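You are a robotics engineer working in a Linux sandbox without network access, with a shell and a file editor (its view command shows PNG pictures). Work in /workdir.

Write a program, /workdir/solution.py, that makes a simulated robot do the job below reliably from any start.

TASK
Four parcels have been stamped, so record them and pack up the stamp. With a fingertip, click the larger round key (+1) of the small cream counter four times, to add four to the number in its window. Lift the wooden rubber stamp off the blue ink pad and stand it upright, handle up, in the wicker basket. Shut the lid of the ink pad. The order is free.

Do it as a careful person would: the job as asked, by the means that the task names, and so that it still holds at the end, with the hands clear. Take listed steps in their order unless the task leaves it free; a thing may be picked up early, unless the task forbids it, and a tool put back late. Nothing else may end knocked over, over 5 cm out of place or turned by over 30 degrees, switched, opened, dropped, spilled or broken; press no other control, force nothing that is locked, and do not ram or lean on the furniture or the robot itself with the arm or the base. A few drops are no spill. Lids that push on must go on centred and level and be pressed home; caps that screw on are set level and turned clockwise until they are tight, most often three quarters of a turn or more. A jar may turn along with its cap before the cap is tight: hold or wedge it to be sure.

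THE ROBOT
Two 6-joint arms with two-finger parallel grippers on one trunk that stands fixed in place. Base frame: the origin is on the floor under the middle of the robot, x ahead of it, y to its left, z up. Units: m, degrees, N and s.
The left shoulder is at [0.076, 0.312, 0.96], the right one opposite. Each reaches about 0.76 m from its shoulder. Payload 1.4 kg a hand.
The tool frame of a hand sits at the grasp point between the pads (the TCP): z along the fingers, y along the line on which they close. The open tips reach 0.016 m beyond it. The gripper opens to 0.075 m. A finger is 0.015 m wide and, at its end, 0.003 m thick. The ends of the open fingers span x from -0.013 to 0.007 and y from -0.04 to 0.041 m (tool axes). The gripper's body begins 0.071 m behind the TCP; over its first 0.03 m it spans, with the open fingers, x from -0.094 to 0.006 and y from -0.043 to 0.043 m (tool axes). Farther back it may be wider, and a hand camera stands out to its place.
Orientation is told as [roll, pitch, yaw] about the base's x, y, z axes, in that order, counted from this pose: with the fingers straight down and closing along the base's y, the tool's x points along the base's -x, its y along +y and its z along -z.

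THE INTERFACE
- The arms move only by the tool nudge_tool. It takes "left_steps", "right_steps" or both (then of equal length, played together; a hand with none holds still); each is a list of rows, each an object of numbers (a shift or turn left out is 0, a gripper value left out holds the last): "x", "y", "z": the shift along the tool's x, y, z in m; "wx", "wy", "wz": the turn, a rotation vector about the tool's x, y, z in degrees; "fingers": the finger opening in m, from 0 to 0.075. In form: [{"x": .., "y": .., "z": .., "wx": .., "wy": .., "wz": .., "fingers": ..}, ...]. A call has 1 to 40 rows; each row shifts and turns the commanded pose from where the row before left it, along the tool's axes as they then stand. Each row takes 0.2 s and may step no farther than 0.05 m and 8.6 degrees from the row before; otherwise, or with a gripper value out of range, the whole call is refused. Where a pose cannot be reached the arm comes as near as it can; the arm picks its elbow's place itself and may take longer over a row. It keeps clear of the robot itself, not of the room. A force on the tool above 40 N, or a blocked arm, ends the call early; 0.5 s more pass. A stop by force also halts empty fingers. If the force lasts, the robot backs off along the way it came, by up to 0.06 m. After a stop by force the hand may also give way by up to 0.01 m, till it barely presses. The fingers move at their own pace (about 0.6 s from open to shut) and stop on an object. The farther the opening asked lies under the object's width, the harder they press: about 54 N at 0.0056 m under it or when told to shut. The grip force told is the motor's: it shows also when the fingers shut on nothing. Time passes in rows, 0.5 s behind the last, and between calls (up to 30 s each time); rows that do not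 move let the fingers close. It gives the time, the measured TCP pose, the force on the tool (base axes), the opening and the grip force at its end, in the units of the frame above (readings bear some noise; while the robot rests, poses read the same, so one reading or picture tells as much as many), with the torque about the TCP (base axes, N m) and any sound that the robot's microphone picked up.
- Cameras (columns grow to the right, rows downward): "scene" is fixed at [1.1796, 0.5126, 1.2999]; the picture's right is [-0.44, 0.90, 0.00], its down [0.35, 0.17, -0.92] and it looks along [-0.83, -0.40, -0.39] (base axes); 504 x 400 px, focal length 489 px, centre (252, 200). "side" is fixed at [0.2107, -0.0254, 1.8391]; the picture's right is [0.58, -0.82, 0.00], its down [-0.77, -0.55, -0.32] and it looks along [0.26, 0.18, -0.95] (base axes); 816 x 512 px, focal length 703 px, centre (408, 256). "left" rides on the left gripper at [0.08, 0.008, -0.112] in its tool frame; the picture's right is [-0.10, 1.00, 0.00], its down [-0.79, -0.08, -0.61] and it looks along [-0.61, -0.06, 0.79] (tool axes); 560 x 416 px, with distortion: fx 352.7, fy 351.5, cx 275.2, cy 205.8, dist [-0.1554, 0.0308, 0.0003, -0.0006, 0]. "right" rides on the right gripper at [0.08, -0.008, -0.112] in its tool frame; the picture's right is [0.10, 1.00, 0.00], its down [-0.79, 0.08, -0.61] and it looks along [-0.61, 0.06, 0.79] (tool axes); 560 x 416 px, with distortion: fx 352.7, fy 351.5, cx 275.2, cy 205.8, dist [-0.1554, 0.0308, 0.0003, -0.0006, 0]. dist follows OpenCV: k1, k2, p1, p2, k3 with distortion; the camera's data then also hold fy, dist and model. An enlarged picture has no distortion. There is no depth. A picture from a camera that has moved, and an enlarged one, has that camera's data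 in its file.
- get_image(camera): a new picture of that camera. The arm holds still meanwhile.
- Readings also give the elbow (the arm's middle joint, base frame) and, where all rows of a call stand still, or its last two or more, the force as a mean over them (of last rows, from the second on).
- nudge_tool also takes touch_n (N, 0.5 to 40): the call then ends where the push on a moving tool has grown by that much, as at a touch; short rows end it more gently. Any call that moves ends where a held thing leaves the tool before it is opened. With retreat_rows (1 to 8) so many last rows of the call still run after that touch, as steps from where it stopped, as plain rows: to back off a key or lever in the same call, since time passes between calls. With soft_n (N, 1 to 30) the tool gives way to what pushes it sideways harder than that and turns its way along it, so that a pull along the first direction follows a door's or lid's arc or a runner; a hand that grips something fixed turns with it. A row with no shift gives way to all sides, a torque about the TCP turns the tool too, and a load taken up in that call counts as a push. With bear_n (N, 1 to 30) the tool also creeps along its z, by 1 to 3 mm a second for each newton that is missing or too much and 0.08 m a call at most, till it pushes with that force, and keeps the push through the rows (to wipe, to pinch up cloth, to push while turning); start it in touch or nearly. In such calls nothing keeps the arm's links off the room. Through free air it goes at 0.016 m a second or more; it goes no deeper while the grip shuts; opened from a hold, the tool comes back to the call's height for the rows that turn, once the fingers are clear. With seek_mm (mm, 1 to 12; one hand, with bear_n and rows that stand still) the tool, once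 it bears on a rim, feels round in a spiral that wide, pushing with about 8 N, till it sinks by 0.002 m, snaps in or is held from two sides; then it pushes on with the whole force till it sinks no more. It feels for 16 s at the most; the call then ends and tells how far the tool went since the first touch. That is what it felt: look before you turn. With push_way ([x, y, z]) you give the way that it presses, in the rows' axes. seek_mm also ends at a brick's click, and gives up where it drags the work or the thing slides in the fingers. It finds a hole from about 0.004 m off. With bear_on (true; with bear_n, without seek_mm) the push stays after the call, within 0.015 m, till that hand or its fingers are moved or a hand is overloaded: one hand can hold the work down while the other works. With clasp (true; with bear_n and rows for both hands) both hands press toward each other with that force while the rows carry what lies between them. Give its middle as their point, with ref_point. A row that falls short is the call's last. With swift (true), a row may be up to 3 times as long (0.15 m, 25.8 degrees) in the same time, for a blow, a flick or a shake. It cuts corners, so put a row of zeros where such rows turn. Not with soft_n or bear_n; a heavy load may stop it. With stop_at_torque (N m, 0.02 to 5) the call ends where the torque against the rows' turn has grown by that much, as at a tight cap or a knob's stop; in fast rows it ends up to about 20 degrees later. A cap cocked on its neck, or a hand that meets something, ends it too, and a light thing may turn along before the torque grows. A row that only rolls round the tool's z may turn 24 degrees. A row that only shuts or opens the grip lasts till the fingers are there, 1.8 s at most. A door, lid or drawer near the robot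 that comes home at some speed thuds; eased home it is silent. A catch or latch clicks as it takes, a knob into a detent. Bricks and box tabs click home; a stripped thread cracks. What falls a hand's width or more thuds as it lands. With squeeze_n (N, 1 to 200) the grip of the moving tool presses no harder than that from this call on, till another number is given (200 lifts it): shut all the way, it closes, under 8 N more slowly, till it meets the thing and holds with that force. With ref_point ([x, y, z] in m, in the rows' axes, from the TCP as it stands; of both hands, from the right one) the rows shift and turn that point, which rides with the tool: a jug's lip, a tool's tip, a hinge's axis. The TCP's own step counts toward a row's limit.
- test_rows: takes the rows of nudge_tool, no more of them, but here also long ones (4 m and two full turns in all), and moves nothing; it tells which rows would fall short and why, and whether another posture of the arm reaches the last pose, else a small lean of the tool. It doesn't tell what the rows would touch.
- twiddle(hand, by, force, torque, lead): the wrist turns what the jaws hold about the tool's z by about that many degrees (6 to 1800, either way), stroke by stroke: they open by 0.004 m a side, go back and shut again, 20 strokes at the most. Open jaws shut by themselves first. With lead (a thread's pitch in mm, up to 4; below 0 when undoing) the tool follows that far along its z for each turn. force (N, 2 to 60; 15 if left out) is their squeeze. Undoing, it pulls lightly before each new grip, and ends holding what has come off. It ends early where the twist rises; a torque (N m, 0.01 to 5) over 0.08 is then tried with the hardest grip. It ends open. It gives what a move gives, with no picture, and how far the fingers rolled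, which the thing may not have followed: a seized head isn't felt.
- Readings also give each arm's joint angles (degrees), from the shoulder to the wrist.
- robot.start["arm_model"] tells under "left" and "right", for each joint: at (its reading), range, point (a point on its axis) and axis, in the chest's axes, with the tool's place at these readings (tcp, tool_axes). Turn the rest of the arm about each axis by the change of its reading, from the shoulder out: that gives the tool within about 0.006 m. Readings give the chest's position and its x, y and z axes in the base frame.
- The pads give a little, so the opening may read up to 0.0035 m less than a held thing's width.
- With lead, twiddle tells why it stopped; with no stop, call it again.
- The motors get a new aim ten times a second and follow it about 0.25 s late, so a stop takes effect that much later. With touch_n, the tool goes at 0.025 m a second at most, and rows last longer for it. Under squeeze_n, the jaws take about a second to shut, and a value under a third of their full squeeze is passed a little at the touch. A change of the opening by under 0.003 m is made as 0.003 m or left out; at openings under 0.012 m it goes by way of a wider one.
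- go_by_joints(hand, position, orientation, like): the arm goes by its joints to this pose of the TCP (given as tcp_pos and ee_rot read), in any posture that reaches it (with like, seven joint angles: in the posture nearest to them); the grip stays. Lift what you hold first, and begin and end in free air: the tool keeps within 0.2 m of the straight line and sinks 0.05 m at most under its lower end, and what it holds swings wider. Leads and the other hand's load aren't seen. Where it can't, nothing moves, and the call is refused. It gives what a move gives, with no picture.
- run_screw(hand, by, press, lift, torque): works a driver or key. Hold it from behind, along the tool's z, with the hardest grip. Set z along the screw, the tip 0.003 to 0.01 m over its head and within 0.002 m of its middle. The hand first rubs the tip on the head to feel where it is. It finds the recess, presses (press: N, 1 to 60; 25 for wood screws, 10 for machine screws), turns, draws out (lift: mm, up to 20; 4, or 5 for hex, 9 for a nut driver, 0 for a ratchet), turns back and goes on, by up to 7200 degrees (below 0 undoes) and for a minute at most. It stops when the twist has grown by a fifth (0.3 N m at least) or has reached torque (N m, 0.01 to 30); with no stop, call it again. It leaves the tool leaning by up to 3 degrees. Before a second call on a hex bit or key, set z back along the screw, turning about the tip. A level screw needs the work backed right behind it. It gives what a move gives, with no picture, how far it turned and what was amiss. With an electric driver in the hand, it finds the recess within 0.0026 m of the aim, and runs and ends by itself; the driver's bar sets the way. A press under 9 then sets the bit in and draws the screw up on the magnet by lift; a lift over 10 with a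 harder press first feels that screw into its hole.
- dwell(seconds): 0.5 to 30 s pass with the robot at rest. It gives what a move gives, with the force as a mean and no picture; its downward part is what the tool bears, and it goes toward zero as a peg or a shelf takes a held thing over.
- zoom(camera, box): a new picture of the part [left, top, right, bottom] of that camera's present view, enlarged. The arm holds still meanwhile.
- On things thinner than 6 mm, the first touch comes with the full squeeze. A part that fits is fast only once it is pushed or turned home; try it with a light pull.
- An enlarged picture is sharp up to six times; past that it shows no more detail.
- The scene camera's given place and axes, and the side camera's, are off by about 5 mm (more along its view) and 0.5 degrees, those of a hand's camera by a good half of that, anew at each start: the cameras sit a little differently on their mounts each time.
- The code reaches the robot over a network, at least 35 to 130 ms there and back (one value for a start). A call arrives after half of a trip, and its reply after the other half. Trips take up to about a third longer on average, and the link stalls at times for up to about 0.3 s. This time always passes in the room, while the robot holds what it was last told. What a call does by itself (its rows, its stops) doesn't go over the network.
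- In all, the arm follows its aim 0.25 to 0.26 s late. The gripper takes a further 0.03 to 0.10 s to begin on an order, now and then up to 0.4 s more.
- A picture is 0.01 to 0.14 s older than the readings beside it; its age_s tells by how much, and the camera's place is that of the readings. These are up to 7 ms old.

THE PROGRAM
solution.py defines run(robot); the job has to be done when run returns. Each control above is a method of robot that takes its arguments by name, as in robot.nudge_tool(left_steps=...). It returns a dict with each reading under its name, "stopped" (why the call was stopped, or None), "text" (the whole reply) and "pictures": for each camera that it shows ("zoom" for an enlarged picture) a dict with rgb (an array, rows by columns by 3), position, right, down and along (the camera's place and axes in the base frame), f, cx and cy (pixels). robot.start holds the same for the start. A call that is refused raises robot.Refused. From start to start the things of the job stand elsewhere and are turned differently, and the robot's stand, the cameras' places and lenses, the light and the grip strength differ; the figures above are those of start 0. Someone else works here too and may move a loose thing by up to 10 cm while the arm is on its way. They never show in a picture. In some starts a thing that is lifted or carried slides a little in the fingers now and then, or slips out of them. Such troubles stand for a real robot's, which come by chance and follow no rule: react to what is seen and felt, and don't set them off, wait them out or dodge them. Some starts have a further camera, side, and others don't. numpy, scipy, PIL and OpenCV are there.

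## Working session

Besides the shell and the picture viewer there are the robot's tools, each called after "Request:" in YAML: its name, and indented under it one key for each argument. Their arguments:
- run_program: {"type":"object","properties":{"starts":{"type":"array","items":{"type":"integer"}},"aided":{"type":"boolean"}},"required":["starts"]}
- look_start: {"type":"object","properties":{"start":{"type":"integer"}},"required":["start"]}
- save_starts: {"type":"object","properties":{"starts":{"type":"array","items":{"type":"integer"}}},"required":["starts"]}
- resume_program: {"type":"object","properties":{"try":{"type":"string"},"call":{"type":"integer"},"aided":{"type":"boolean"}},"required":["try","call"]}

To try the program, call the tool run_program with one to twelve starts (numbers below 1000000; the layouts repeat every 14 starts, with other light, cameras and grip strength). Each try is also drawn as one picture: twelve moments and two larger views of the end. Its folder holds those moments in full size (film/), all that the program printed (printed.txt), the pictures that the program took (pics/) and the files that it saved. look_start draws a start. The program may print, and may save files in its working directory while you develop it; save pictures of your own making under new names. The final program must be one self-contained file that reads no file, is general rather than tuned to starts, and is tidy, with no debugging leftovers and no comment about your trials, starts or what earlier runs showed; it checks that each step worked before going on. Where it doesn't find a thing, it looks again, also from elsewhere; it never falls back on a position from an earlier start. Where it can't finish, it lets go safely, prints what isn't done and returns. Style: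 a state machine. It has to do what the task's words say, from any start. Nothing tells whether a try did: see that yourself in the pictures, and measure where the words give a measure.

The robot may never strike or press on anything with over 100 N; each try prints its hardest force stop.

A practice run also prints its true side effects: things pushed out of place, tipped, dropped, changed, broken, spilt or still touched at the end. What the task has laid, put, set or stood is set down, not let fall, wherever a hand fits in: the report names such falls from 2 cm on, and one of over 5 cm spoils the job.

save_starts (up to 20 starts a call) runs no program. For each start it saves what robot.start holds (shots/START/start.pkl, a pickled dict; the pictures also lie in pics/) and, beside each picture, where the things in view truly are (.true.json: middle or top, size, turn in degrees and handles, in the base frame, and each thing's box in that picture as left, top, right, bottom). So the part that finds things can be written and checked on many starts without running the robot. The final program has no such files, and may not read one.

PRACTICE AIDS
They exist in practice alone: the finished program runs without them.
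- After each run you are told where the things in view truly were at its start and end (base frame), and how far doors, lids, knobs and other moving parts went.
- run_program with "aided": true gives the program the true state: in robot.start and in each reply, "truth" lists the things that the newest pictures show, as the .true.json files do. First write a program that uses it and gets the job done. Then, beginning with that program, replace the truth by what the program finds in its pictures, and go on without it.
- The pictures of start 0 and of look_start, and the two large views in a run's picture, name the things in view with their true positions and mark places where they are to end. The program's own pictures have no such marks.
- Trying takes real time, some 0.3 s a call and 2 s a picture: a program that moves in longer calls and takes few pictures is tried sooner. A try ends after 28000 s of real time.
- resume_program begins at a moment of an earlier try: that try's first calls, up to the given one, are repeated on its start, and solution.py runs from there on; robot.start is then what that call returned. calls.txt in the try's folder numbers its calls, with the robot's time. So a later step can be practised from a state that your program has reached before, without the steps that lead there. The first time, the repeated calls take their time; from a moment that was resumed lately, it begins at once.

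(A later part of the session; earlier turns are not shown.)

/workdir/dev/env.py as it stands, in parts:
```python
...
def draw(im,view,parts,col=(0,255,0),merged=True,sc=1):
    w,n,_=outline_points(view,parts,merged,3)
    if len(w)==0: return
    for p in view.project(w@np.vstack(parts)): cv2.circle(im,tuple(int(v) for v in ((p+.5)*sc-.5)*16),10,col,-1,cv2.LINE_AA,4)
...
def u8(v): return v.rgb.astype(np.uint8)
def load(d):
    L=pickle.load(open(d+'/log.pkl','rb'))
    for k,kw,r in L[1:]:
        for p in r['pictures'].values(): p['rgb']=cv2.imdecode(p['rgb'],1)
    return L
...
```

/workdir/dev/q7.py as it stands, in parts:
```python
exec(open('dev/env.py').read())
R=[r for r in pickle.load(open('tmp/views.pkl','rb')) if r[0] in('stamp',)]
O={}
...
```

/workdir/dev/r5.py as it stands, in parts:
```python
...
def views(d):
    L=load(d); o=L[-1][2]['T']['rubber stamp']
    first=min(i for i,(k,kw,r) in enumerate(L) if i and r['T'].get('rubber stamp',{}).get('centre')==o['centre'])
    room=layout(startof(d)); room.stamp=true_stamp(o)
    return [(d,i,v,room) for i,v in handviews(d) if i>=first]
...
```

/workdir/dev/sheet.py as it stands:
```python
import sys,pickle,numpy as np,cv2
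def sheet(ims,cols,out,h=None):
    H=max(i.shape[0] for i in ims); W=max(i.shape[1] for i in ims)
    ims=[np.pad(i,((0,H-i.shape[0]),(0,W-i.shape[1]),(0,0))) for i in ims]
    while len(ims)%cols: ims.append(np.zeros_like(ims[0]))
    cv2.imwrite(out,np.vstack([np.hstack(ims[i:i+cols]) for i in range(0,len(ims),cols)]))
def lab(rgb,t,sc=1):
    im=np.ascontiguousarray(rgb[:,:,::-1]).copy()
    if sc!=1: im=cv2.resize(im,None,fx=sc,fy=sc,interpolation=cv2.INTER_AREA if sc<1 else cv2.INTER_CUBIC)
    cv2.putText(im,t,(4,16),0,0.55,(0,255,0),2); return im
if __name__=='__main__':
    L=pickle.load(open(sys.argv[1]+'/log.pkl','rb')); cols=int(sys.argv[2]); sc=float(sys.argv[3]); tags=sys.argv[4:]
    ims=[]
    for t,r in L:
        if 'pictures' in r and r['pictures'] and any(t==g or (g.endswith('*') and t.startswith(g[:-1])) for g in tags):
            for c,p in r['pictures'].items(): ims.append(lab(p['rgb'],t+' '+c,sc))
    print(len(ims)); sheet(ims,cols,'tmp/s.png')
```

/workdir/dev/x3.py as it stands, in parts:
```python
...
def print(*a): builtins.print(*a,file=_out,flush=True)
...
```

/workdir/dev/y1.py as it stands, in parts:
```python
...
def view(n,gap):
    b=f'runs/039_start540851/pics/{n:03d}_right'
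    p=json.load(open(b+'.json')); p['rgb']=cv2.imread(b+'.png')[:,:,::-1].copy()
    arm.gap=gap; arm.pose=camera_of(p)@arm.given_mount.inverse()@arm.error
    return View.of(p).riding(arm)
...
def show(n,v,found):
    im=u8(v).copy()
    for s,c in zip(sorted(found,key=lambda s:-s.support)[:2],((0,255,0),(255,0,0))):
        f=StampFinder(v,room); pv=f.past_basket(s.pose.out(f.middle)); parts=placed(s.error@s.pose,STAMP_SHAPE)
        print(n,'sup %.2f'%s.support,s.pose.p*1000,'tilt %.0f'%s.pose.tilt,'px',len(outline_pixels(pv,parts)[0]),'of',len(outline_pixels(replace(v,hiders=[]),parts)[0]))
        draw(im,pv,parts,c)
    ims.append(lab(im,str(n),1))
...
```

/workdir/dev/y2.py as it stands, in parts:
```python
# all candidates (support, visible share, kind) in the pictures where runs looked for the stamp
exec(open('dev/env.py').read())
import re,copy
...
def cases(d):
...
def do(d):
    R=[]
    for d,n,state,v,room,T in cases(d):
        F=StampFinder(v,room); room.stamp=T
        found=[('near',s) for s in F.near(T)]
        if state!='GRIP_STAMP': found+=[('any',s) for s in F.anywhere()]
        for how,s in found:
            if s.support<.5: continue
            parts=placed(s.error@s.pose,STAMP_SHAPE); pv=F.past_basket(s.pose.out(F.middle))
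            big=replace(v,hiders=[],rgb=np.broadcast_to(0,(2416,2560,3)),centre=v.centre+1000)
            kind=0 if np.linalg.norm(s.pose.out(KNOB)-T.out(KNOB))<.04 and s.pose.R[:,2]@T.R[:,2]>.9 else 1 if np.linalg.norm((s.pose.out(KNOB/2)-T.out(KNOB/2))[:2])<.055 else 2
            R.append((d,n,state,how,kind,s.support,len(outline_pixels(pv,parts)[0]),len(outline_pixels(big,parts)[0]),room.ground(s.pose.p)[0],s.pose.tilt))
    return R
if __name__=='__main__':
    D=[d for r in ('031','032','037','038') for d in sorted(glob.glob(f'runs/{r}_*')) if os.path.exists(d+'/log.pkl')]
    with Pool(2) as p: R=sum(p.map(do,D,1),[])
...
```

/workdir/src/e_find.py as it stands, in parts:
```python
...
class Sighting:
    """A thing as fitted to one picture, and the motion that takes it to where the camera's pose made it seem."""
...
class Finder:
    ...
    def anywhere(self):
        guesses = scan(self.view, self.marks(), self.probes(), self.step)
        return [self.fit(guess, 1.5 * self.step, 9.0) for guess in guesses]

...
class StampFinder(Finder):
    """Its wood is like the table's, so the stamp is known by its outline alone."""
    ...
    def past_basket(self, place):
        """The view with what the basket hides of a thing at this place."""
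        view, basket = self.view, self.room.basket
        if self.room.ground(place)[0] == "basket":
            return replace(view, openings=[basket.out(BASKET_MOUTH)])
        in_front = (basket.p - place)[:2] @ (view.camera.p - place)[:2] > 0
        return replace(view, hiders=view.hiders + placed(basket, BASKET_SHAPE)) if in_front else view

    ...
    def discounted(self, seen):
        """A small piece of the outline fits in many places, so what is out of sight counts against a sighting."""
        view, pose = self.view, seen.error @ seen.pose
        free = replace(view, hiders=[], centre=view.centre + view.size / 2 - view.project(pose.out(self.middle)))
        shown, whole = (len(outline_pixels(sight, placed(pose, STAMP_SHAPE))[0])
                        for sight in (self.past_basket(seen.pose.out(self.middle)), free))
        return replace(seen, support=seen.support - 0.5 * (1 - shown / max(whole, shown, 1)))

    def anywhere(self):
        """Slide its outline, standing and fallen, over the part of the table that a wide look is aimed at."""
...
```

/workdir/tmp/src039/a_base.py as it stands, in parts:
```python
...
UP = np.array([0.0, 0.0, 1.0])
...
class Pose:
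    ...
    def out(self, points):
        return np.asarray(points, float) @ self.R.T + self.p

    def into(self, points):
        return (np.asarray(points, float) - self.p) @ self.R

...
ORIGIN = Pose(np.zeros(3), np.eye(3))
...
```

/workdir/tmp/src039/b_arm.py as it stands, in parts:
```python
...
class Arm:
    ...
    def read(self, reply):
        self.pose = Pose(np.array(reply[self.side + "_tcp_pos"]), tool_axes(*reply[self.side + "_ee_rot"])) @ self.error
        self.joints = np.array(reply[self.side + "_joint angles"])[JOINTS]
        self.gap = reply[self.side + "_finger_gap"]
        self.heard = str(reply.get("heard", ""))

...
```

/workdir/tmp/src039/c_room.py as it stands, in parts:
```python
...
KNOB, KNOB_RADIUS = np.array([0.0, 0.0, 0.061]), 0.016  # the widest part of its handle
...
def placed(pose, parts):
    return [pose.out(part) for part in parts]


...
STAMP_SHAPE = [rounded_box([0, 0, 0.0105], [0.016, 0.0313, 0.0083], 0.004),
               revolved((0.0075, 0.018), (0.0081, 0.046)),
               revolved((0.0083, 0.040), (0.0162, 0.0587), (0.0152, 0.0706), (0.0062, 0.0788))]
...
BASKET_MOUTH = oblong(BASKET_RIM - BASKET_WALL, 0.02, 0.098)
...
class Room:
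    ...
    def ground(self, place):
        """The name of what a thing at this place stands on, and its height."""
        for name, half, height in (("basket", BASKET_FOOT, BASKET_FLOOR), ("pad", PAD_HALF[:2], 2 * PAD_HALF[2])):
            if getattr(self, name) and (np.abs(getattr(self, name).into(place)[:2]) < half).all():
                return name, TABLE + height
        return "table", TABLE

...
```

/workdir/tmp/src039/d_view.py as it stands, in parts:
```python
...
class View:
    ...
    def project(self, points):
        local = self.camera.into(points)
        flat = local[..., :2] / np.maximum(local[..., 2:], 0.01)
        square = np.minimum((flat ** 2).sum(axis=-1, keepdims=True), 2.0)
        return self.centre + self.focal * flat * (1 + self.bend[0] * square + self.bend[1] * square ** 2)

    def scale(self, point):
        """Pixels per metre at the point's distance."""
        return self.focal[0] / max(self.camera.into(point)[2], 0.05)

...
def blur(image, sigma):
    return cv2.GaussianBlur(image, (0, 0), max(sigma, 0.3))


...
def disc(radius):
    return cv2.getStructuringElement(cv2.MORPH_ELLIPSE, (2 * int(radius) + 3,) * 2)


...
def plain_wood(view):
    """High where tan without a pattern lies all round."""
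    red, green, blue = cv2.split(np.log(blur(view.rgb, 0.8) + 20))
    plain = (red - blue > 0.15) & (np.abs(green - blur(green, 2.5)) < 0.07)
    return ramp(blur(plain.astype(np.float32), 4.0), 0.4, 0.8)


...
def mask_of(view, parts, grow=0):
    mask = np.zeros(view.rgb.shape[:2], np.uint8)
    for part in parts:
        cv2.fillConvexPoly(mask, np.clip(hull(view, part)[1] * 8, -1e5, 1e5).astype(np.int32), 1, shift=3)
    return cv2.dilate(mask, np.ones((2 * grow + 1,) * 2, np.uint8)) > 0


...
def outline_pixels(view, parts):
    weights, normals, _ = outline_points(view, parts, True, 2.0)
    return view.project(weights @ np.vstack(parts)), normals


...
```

View /workdir/tmp/s.png

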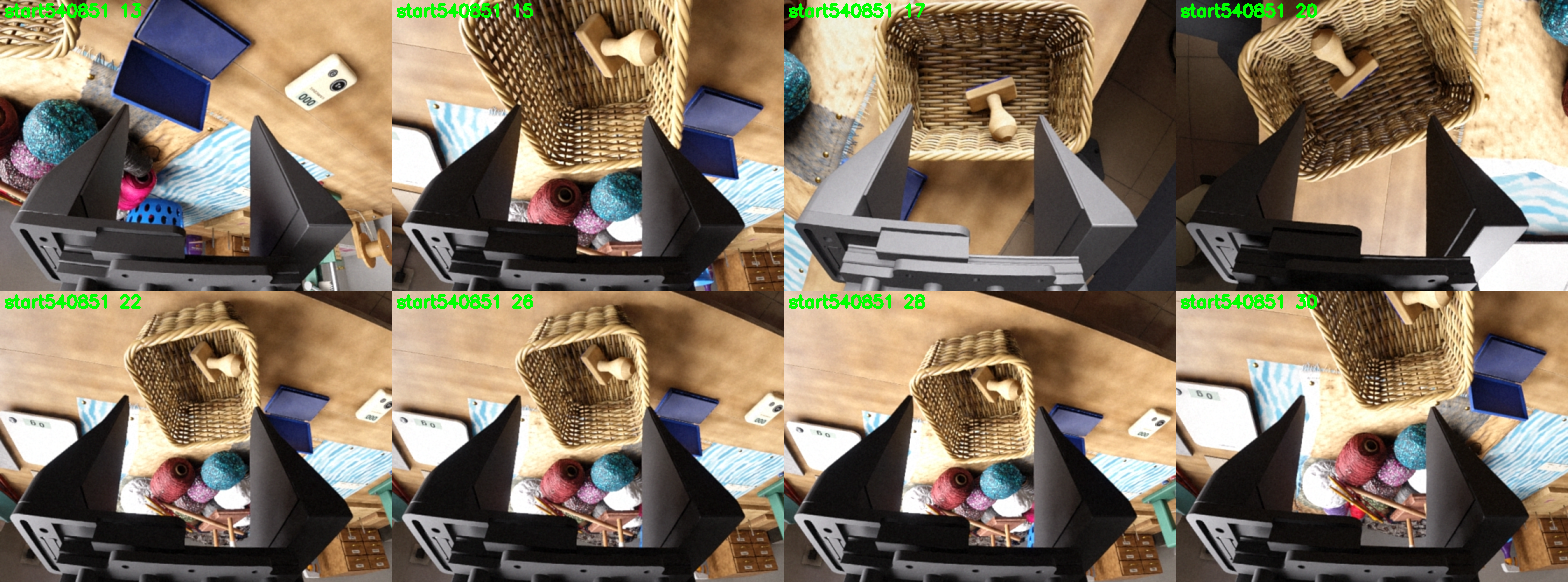

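```bash
cd /workdir && cat > dev/y4.py <<'E'
src=open('dev/y2.py').read(); exec(src[:src.index('def do(')])
d='runs/'+sys.argv[1]; want=[int(x) for x in sys.argv[2].split(',')]; ims=[]
for d,n,state,v,room,T in cases(d):
    if n not in want: continue
    F=StampFinder(v,room); im=u8(v).copy()
    draw(im,v,[room.basket.out(BASKET_MOUTH)],(255,255,0))
    near=F.near(T)[0]; found=sorted(F.anywhere(),key=lambda s:-s.support)
    print(n,'true',T.p*1000,'tilt %.0f'%T.tilt,'in basket',room.basket.into(T.out([.04*UP,KNOB/2]))*1000)
    for s,c in ((near,(0,255,0)),(found[0],(255,0,0)),(found[1],(255,0,255))):
        pv=F.past_basket(s.pose.out(F.middle)); parts=placed(s.error@s.pose,STAMP_SHAPE); draw(im,pv,parts,c)
        print('    sup %.2f'%s.support,s.pose.p*1000,'tilt %.0f'%s.pose.tilt,room.ground(s.pose.out(F.middle))[0],len(outline_pixels(pv,parts)[0]))
    ims.append(lab(im,str(n),1))
sheet(ims,3,'tmp/s.png')
E
export OMP_NUM_THREADS=1 OPENBLAS_NUM_THREADS=1; python3 dev/y4.py 041_start540851 15,17,20,22,26,28
```

```text
15 true [ 451.58 -176.36  797.9 ] tilt 48 in basket [[ 26.45 -22.12  44.67]
 [ 25.65 -15.11  38.31]]
    sup 0.74 [ 457.01 -171.71  799.85] tilt 49 basket 184
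    sup 0.46 [ 563.4  -291.9   792.12] tilt 49 table 113
    sup 0.39 [ 560.85 -289.27  795.33] tilt 73 table 147
17 true [ 451.58 -176.36  797.9 ] tilt 48 in basket [[-10.67  46.16  44.67]
 [ -9.99  39.14  38.31]]
    sup 0.60 [ 447.06 -176.5   798.28] tilt 46 basket 138
    sup 0.53 [ 456.38 -179.19  809.41] tilt 95 basket 147
    sup 0.44 [ 452.84 -175.88  809.93] tilt 96 basket 137
20 true [ 451.58 -176.36  797.9 ] tilt 48 in basket [[-11.01  25.95  44.67]
 [-10.08  18.95  38.31]]
    sup 0.69 [ 443.95 -171.13  799.73] tilt 49 basket 170
    sup 0.62 [ 461.72 -175.38  804.65] tilt 89 basket 173
    sup 0.61 [ 458.03 -174.9   809.36] tilt 95 basket 168
22 true [ 451.58 -176.36  797.9 ] tilt 48 in basket [[-11.01  25.95  44.67]
 [-10.08  18.95  38.31]]
    sup 0.58 [ 448.01 -166.36  800.53] tilt 50 basket 119
    sup 0.38 [ 627.68 -378.12  789.71] tilt 45 table 69
    sup 0.35 [ 622.72 -372.32  793.89] tilt 71 table 84
26 true [ 451.58 -176.36  797.9 ] tilt 48 in basket [[-11.01  25.95  44.67]
 [-10.08  18.95  38.31]]
    sup 0.64 [ 451.73 -162.84  800.1 ] tilt 50 basket 111
    sup 0.38 [ 621.07 -376.24  790.59] tilt 46 table 72
    sup 0.33 [ 626.61 -377.66  790.48] tilt 46 table 73
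28 true [ 451.58 -176.36  797.9 ] tilt 48 in basket [[-11.01  25.95  44.67]
 [-10.08  18.95  38.31]]
    sup 0.52 [ 443.45 -163.85  800.51] tilt 50 basket 86
    sup 0.55 [ 445.71 -144.47  788.  ] tilt 0 basket 104
    sup 0.50 [ 450.39 -143.8   788.  ] tilt 0 basket 103
```

View /workdir/tmp/s.png

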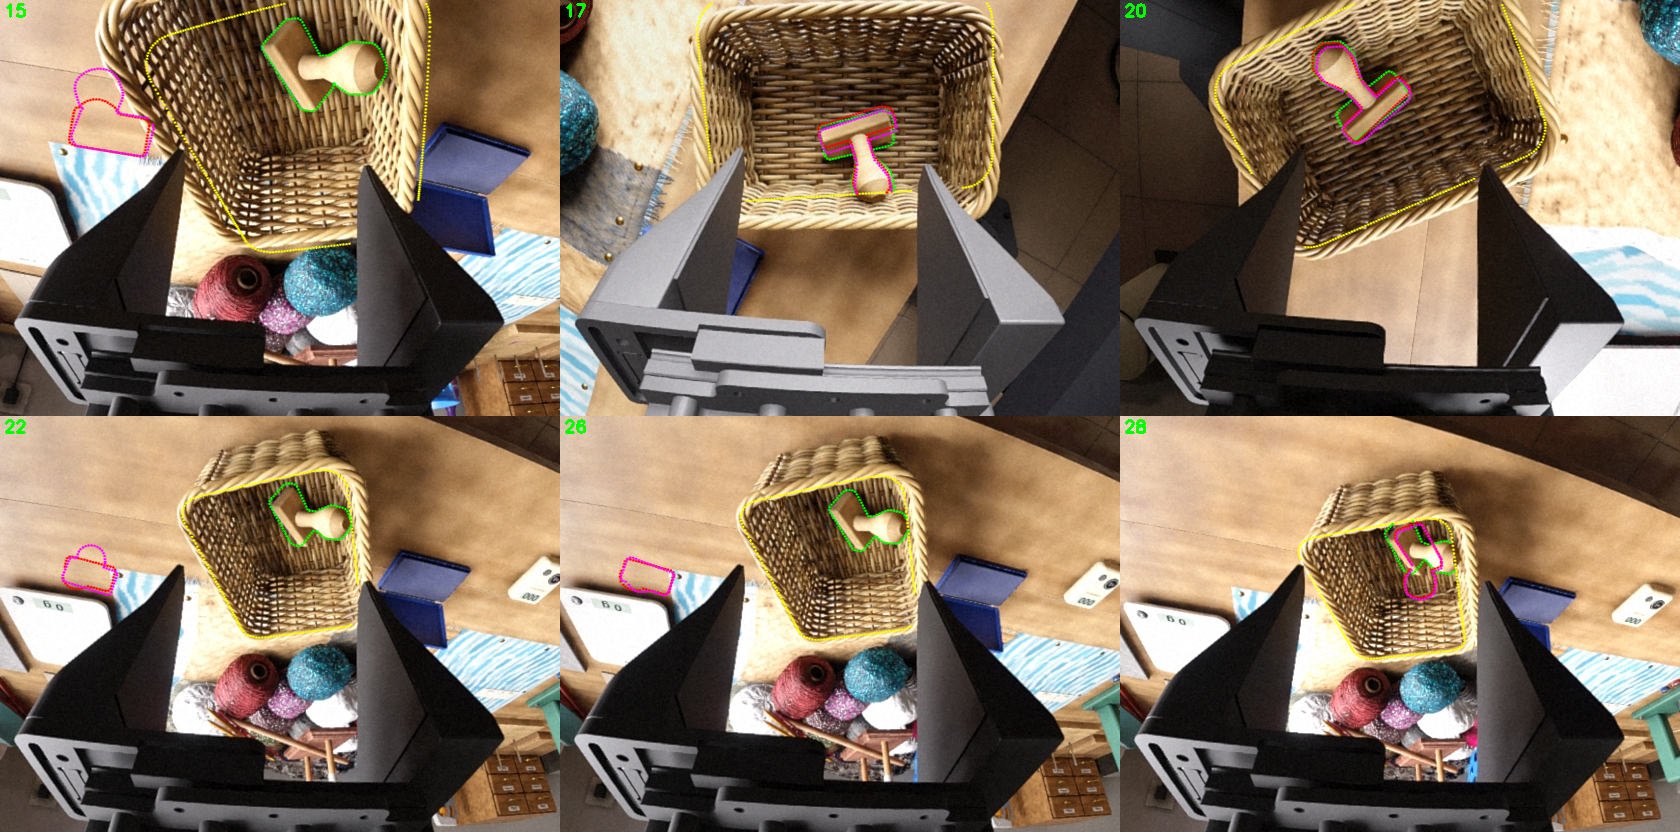

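```bash
cd /workdir; cat > dev/y5.py <<'E'
# collect views of the stamp in the basket (truth known) -> tmp/inb.pkl
src=open('dev/y2.py').read(); exec(src[:src.index('def do(')])
def do(d):
    out=[]
    for c in cases(d):
        d,n,state,v,room,T=c
        if state=='GRIP_STAMP': continue
        v=replace(v,rgb=u8(v)); v.arm.robot=None
        out.append((d,n,state,v,room,T))
    return out
if __name__=='__main__':
    D=[d for r in sys.argv[1:] for d in sorted(glob.glob(f'runs/{r}_*')) if os.path.exists(d+'/log.pkl')]
    with Pool(2) as p: R=sum(p.map(do,D,1),[])
    pickle.dump(R,open('tmp/views.pkl','wb')); print(len(R))
E
export OMP_NUM_THREADS=1 OPENBLAS_NUM_THREADS=1; python3 dev/y5.py 031 032 035 037 038 041; cat > dev/y6.py <<'E'
exec(open('dev/env.py').read())
C=[(d,n,st,replace(v,rgb=v.rgb.astype(np.float32)),room,T) for d,n,st,v,room,T in pickle.load(open('tmp/views.pkl','rb'))]
def share(v,room,T):
    F=StampFinder(v,room); return 1+2*F.discounted(Sighting(T,0,ORIGIN,0)).support
if __name__=='__main__':
    ims=[]; last=None
    for i,(d,n,st,v,room,T) in enumerate(C):
        if room.ground(T.out(.04*UP))[0]=='basket' and T.tilt>15 and share(v,room,T)>.5:
            print(i,d[5:],n,round(T.tilt),'%.2f'%share(v,room,T),end=' | ')
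E
python3 dev/y6.py
```

```text
352
28 031_start6 29 107 0.70 | 29 031_start6 31 107 0.66 | 49 031_start9 42 89 0.75 | 52 031_start9 52 89 0.51 | 87 032_start2 50 89 1.00 | 89 032_start2 61 89 1.00 | 95 032_start3 31 89 1.00 | 96 032_start3 33 89 0.97 | 127 032_start6 51 89 1.00 | 128 032_start6 53 89 1.00 | 136 032_start9 29 107 0.78 | 137 032_start9 32 107 0.73 | 156 035_start5603 23 50 1.00 | 157 035_start5603 25 50 1.00 | 168 037_start13 148 89 0.72 | 169 037_start13 150 89 0.51 | 186 037_start5 34 89 1.00 | 191 037_start5 80 89 0.84 | 193 037_start5 114 89 0.56 | 199 037_start7 31 89 1.00 | 335 041_start540851 15 48 1.00 | 336 041_start540851 17 48 0.89 | 337 041_start540851 20 48 1.00 | 338 041_start540851 22 48 1.00 | 339 041_start540851 26 48 1.00 | 340 041_start540851 28 48 0.92 | 341 041_start540851 30 48 0.55 | 342 041_start540851 32 48 0.68 | 343 041_start540851 34 48 0.80 | 
```

```bash
cd /workdir && cat dev/fall1_mode.py; cat dev/fall_mode.py; cat dev/fall.sh; grep -B8 -A6 "left the tool" runs/037_start13/notes.txt runs/028_start5603/notes.txt | cut -c1-190
```

```text
# ---- dev: my own slips, several a try; only the stamp is dealt with
_J = []; _wrap(Job, 'survey', lambda s, r: _J.append(s))
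_rng = np.random.default_rng()
_SLIP = [int(_rng.integers(4, 38))]; _LEFT = [0]
def _arm_slip(s, r):
    if _LEFT[0] and r is State.CARRY_STAMP: _LEFT[0] -= 1; _SLIP[0] = int(_rng.integers(1, 16)); N('DROP ROW', _SLIP[0])
_wrap(Job, 'grip_stamp', _arm_slip)
def _nudge(s, **kw):
    job = _J[0] if _J else None; call = _Proxy.__getattr__(s, 'nudge_tool')
    if job and job.hold is not None and _SLIP[0] is not None and job.arm.gap > .02:
        key = job.arm.side + '_steps'; rows = kw[key]
        if _SLIP[0] < len(rows):
            k = _SLIP[0]; _SLIP[0] = None
            rows = rows[:k] + [dict(r, fingers=.042) for r in (rows[k:k + 2] + [{}] * 3)[:3]] + [{}] * 3 + [dict(fingers=0.0)]
            r = call(**{key: rows}); r['stopped'] = 'slipped'; N('   SLIP at', np.array(r[job.arm.side + '_tcp_pos']) * 1000); return r
        _SLIP[0] -= len(rows)
    return call(**kw)
_Proxy.nudge_tool = _nudge
Job.check_lid = Job.find_counter = lambda s: State.PARK
_pr = plan_righting
def _rs(s, r): pass
_wrap(Job, 'grip_stamp', lambda s, r: N('   after_grip', r.name, 'psi %.0f' % np.degrees(np.arctan2(-s.hold.R[0, 2], -s.hold.R[2, 2]))))
_pd = Job.put_down
def _put(s, down): N('   put_down lean %.0f tool tilt %.0f yaw %.0f' % ((down @ s.hold).tilt, 180 - down.tilt, down.yaw)); _pd(s, down)
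Job.put_down = _put

# ---- dev: my own slips, several a try; only the stamp is dealt with
_J = []; _wrap(Job, 'survey', lambda s, r: _J.append(s))
_rng = np.random.default_rng()
_SLIP = [None]; _LEFT = [2]
def _arm_slip(s, r):
    if _LEFT[0] and r is State.CARRY_STAMP: _LEFT[0] -= 1; _SLIP[0] = int(_rng.integers(1, 16)); N('DROP ROW', _SLIP[0])
_wrap(Job, 'grip_stamp', _arm_slip)
def _nudge(s, **kw):
    job = _J[0] if _J else None; call = _Proxy.__getattr__(s, 'nudge_tool')
    if job and job.hold is not None and _SLIP[0] is not None and job.arm.gap > .02:
        key = job.arm.side + '_steps'; rows = kw[key]
        if _SLIP[0] < len(rows):
            k = _SLIP[0]; _SLIP[0] = None
            rows = rows[:k] + [dict(r, fingers=.042) for r in (rows[k:k + 2] + [{}] * 3)[:3]] + [{}] * 3 + [dict(fingers=0.0)]
            r = call(**{key: rows}); r['stopped'] = 'slipped'; N('   SLIP at', np.array(r[job.arm.side + '_tcp_pos']) * 1000); return r
        _SLIP[0] -= len(rows)
    return call(**kw)
_Proxy.nudge_tool = _nudge
Job.check_lid = Job.find_counter = lambda s: State.PARK
_pr = plan_righting
def _rs(s, r): pass
_wrap(Job, 'grip_stamp', lambda s, r: N('   after_grip', r.name, 'psi %.0f' % np.degrees(np.arctan2(-s.hold.R[0, 2], -s.hold.R[2, 2]))))
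_pd = Job.put_down
def _put(s, down): N('   put_down lean %.0f tool tilt %.0f yaw %.0f' % ((down @ s.hold).tilt, 180 - down.tilt, down.yaw)); _pd(s, down)
Job.put_down = _put
for d in runs/$1_*; do echo "== $d"; sed -n '/SLIP at/,$p' $d/notes.txt | grep -E "SLIP|TROUBLE|TRUE rubber|put_down|after_grip|stamp sup|stamp NOT|END|Error|in_hand" | sed -E 's/err \[[^]]*\] \[[^]]*\]//; s/ +/ /g; s/the right hand did not get there: //; s/rubber stamp//; s/NOT SEEN.*/-/' | cut -c1-120 | awk '/stamp -$/{n++; next} {if(n) print " (" n " x not seen)"; n=0; print}' | head -${2:-40}; done
runs/037_start13/notes.txt-   spot [0. 0. 8.] yaw 26 space 20
runs/037_start13/notes.txt-   TRUE rubber stamp [0.535, -0.395, 0.968] 119.0 4 
runs/037_start13/notes.txt-   in_hand moved 1.4 mm 8.4 deg
runs/037_start13/notes.txt-  139 hold knob [-3.3  0.8 -3.1] axis [-11.8   1.  -56.1] gap 0.03 sups []
runs/037_start13/notes.txt-  139 r basket sup 0.89 [ 547.9 -408.7  780. ] yaw 53   err [ 2.3  2.1 -0.5] [ 1.4  1.6 -1.6] 
runs/037_start13/notes.txt-SET_STAMP call 139 t 233.9 cpu 35.4
runs/037_start13/notes.txt-   spot [0. 0. 8.] yaw 43 space 21
runs/037_start13/notes.txt-   TRUE rubber stamp [0.559, -0.349, 0.804] 170.0 89 
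runs/037_start13/notes.txt:   STOP 140 stopped in row 7 (right hand): the held thing left the tool; the commanded pose is now the measured one
runs/037_start13/notes.txt:  TROUBLE the right hand did not get there: stopped in row 7 (right hand): the held thing left the tool; the commanded pose is now the measured one []
runs/037_start13/notes.txt-FIND_BASKET call 142 t 240.9 cpu 35.7
runs/037_start13/notes.txt-  144 r basket sup 0.91 [ 543.4 -409.3  780. ] yaw 53   err [ 2.3  2.1 -0.5] [ 1.4  1.6 -1.6] 
runs/037_start13/notes.txt-FIND_STAMP call 144 t 243.6 cpu 36.1
runs/037_start13/notes.txt-  146 r pad sup 0.99 [425.2 -18.5 780. ] yaw -2  lid 119.0 err [3.3 2.  2.5] [ 1.4  2.4 -1.6] 
runs/037_start13/notes.txt-  146 stamp NOT SEEN [0.2, 0.24, 0.42, 0.29, 0.22, 0.2]
runs/037_start13/notes.txt-CHECK_STAMP call 146 t 247.2 cpu 42.1
--
runs/028_start5603/notes.txt-  20 r stamp sup 0.94 [517.   36.2 792. ] yaw 6  err [-0.1  0.  -0.5] [-1.7 -1.2  0.7] grip-knob [-0.3  2.5 -0.3]
runs/028_start5603/notes.txt-  23 hold knob [-4.6 -2.7 -1. ] axis [-22.9  -1.8 -52.5] gap 0.0294 sups []
runs/028_start5603/notes.txt-CARRY_STAMP call 23 t 35.5 cpu 6.2
runs/028_start5603/notes.txt-   spot [-0. 10.  8.] yaw -40 space 22
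runs/028_start5603/notes.txt-  25 hold knob [-5.1 -2.7 -0.8] axis [-23.   -1.7 -52.4] gap 0.0294 sups []
runs/028_start5603/notes.txt-  25 r basket sup 0.91 [ 467.4 -170.6  780. ] yaw -144  err [-0.1  0.  -0.5] [-1.7 -1.2  0.7] 
runs/028_start5603/notes.txt-SET_STAMP call 25 t 39.3 cpu 6.7
runs/028_start5603/notes.txt-   spot [ 0. 10.  8.] yaw -41 space 24
runs/028_start5603/notes.txt:   STOP 27 stopped in row 3 (right hand): the held thing left the tool; the commanded pose is now the measured one
runs/028_start5603/notes.txt:  TROUBLE the right hand did not get there: stopped in row 3 (right hand): the held thing left the tool; the commanded pose is now the measured one []
runs/028_start5603/notes.txt-FIND_BASKET call 29 t 47.1 cpu 6.8
runs/028_start5603/notes.txt-  31 r basket sup 0.88 [ 458.9 -159.   780. ] yaw -145  err [-0.1  0.  -0.5] [-1.7 -1.2  0.7] 
runs/028_start5603/notes.txt-FIND_STAMP call 31 t 49.3 cpu 7.1
runs/028_start5603/notes.txt-  33 r pad sup 0.98 [504.   36.7 780. ] yaw 7 lid 104.8 err [ 0.   0.  -0.2] [-1.1  0.6  0.4] 
runs/028_start5603/notes.txt-  33 stamp NOT SEEN [0.0, 0.0, 0.52, 0.54, 0.36, 0.53]
runs/028_start5603/notes.txt-CHECK_STAMP call 33 t 52.9 cpu 7.8
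```

```bash
cd /workdir && python3 - <<'E'
import pickle,glob,numpy as np
for d,rg in (('028_start5603',range(21,30)),('034_start5603',range(21,33)),('040_start540851',range(24,38))):
    L=pickle.load(open(f'runs/{d}/log.pkl','rb')); print(d)
    for i in rg:
        k,kw,r=L[i]
        if 'right_tcp_pos' in r:
            o=r.get('T',{}).get('rubber stamp',{})
            print(' ',i,k,len(kw.get('right_steps',[])),r['t'],r['right_tcp_pos'],r['right_ee_rot'],'F',r['right_contact_force'],'gap',r['right_finger_gap'],r['right_gripper_force'],r.get('heard',''),(r['stopped'] or '')[:30],o.get('centre',''),o.get('tilt',''))
E
ls -d runs/*_start* | awk -F'start' '{ if ($2%14==3) print $0}' | tr '\n' ' '; ls runs/039_start540851/film
```

```text
028_start5603
  21 nudge_tool 1 32.9 [0.5139, 0.0345, 0.85] [-1.5, -24.5, 37.2] F [-5.3, -3.6, -1.2] gap 0.0294 27.0    
  22 nudge_tool 10 35.5 [0.5161, 0.0319, 0.9659] [-1.9, -32.5, 37.5] F [-4.2, -3.1, -3.5] gap 0.0294 27.8    
  24 nudge_tool 14 39.3 [0.4029, -0.1465, 0.9756] [-4.2, -21.8, -9.3] F [5.4, 4.4, 2.6] gap 0.0294 27.0    
  26 nudge_tool 8 41.9 [0.4678, -0.1764, 0.9204] [-3.9, -22.8, -11.7] F [-0.9, 0.0, 1.8] gap 0.0294 27.5    
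  27 nudge_tool 3 43.4 [0.4693, -0.1752, 0.8624] [-3.9, -22.7, -11.8] F [-0.9, 0.0, 0.5] gap 0.0165 0.1  stopped in row 3 (right hand):  
  28 dwell 0 45.0 [0.4693, -0.1749, 0.8627] [-3.8, -22.8, -11.7] F [0.1, 0.7, -0.4] gap 0.0 42.3    
  29 nudge_tool 7 47.1 [0.4549, -0.1719, 0.9737] [-4.0, -22.0, -11.6] F [-4.3, -3.0, -3.3] gap 0.0 42.5    
034_start5603
  21 nudge_tool 1 34.0 [0.5132, 0.0306, 0.8366] [-2.0, -23.2, 37.6] F [-0.5, 0.2, -0.4] gap 0.0579 0.1    
  22 nudge_tool 1 34.8 [0.5155, 0.0307, 0.8454] [-2.1, -23.7, 37.6] F [3.2, 2.7, -2.0] gap 0.0579 0.2    
  24 nudge_tool 1 37.4 [0.5153, 0.031, 0.8497] [-2.2, -23.9, 37.6] F [4.0, 3.8, -0.1] gap 0.0298 27.1    
  25 nudge_tool 10 40.1 [0.5148, 0.0296, 0.968] [-2.2, -32.5, 37.6] F [8.8, 6.3, 2.6] gap 0.0298 27.7    
  27 nudge_tool 15 44.3 [0.3997, -0.1533, 0.9748] [-3.4, -23.1, -9.0] F [4.3, 3.0, 2.4] gap 0.0298 27.0    
  29 nudge_tool 8 47.1 [0.4657, -0.1774, 0.9221] [-3.2, -23.8, -11.5] F [-2.2, -0.7, 0.5] gap 0.0298 27.4    
  30 nudge_tool 3 48.4 [0.4662, -0.1787, 0.8642] [-3.0, -23.1, -11.2] F [-4.7, -1.9, -0.5] gap 0.0298 27.2    
  31 nudge_tool 4 49.8 [0.4665, -0.1791, 0.8497] [-3.0, -23.1, -11.7] F [1.5, 1.2, 1.3] gap 0.0298 27.9    
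  32 nudge_tool 3 51.0 [0.4674, -0.1785, 0.8444] [-2.9, -23.2, -11.8] F [0.7, 0.0, 1.1] gap 0.0298 27.1    
040_start540851
  24 nudge_tool 2 31.5 [0.5147, 0.0324, 0.8478] [-2.0, -24.4, 37.5] F [0.5, 0.8, 1.6] gap 0.0579 0.0   [0.509, 0.03, 0.831] 0
  25 nudge_tool 1 32.3 [0.5155, 0.0311, 0.8469] [-2.2, -23.9, 37.9] F [4.6, 3.6, 1.4] gap 0.0579 0.1   [0.509, 0.03, 0.831] 0
  27 nudge_tool 1 34.8 [0.5155, 0.0311, 0.8465] [-2.0, -23.9, 37.8] F [-2.6, -0.8, 0.6] gap 0.0296 26.7   [0.509, 0.03, 0.831] 0
  28 nudge_tool 10 37.4 [0.515, 0.0301, 0.9669] [-2.3, -32.3, 37.7] F [-2.4, -1.4, -2.8] gap 0.0296 27.5   [0.51, 0.031, 0.951] 8
  30 nudge_tool 15 41.7 [0.3872, -0.1586, 0.9757] [-2.2, -23.9, -8.9] F [5.6, 4.1, 1.1] gap 0.0296 27.3   [0.384, -0.155, 0.962] 1
  32 nudge_tool 8 44.8 [0.4554, -0.1848, 0.9169] [-2.8, -25.4, -11.2] F [0.3, 0.5, 1.8] gap 0.0296 27.1   [0.453, -0.182, 0.904] 2
  33 nudge_tool 3 45.9 [0.4546, -0.1862, 0.8614] [-3.0, -25.0, -11.2] F [-0.1, 0.8, 2.2] gap 0.0296 27.1   [0.452, -0.184, 0.849] 2
  34 nudge_tool 4 47.3 [0.4551, -0.1873, 0.8456] [-3.0, -25.0, -11.3] F [3.6, 1.2, 1.2] gap 0.0296 27.0   [0.453, -0.185, 0.833] 2
  35 nudge_tool 3 48.5 [0.4551, -0.1876, 0.8415] [-3.0, -25.0, -11.2] F [-0.3, 0.6, 1.7] gap 0.0296 26.9   [0.453, -0.185, 0.829] 2
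  36 nudge_tool 3 49.6 [0.4559, -0.1878, 0.84] [-2.9, -25.3, -11.2] F [2.8, 1.9, 4.1] gap 0.0296 27.5   [0.453, -0.185, 0.827] 1
  37 nudge_tool 1 50.6 [0.4562, -0.1877, 0.8394] [-2.9, -25.3, -11.1] F [0.8, 0.7, 2.4] gap 0.0576 0.0   [0.454, -0.185, 0.827] 0
runs/003_start3 runs/004_start3 runs/007_start17 runs/009_start101 runs/017_start3 runs/022_start3 runs/026_start3 runs/028_start5603 runs/029_start3 runs/029_start5603 runs/030_start3 runs/031_start3 runs/032_start3 runs/033_start5603 runs/034_start5603 runs/035_start5603 runs/036_start882423 runs/038_start3 runs/039_start540851 runs/040_start540851 runs/041_start540851 00_0s.png
01_21s.png
02_48s.png
03_72s.png
04_99s.png
05_137s.png
06_164s.png
07_206s.png
08_254s.png
09_302s.png
10_375s.png
11_436s.png
```

```bash
cd /workdir; cat > dev/y7.py <<'E'
exec(open('dev/y6.py').read().split("if __name__")[0])
def smooth(view,scale):
    light=blur(np.log(view.rgb[...,1]+20),0.0004*scale)
    rough=np.minimum(*(blur(cv2.morphologyEx(light,hat,disc(0.003*scale)),0.002*scale) for hat in (cv2.MORPH_BLACKHAT,cv2.MORPH_TOPHAT)))
    return rough
ims=[]
for i in (28,49,87,95,127,136,156,168,186,199,335,336,337,338):
    d,n,st,v,room,T=C[i]; c=T.out(.04*UP); sc=v.scale(c); p=v.project(c); h=.085*sc
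    M=np.array([[100/h,0,100-p[0]*100/h],[0,100/h,100-p[1]*100/h]])
    crop=lambda im:cv2.warpAffine(im,M,(200,200))
    g=lambda im:np.dstack([np.clip(im*255,0,255).astype(np.uint8)]*3)
    r=smooth(v,sc); m=mask_of(v,[room.basket.out(BASKET_MOUTH)]); ref=np.median(r[m])
    ims+=[lab(crop(u8(v)),str(i),1),g(crop(plain_wood(v))),g(crop(1-r/ref))]
sheet(ims,6,'tmp/s.png')
E
export OMP_NUM_THREADS=1 OPENBLAS_NUM_THREADS=1; python3 dev/y7.py
```

```text
(no output)
```

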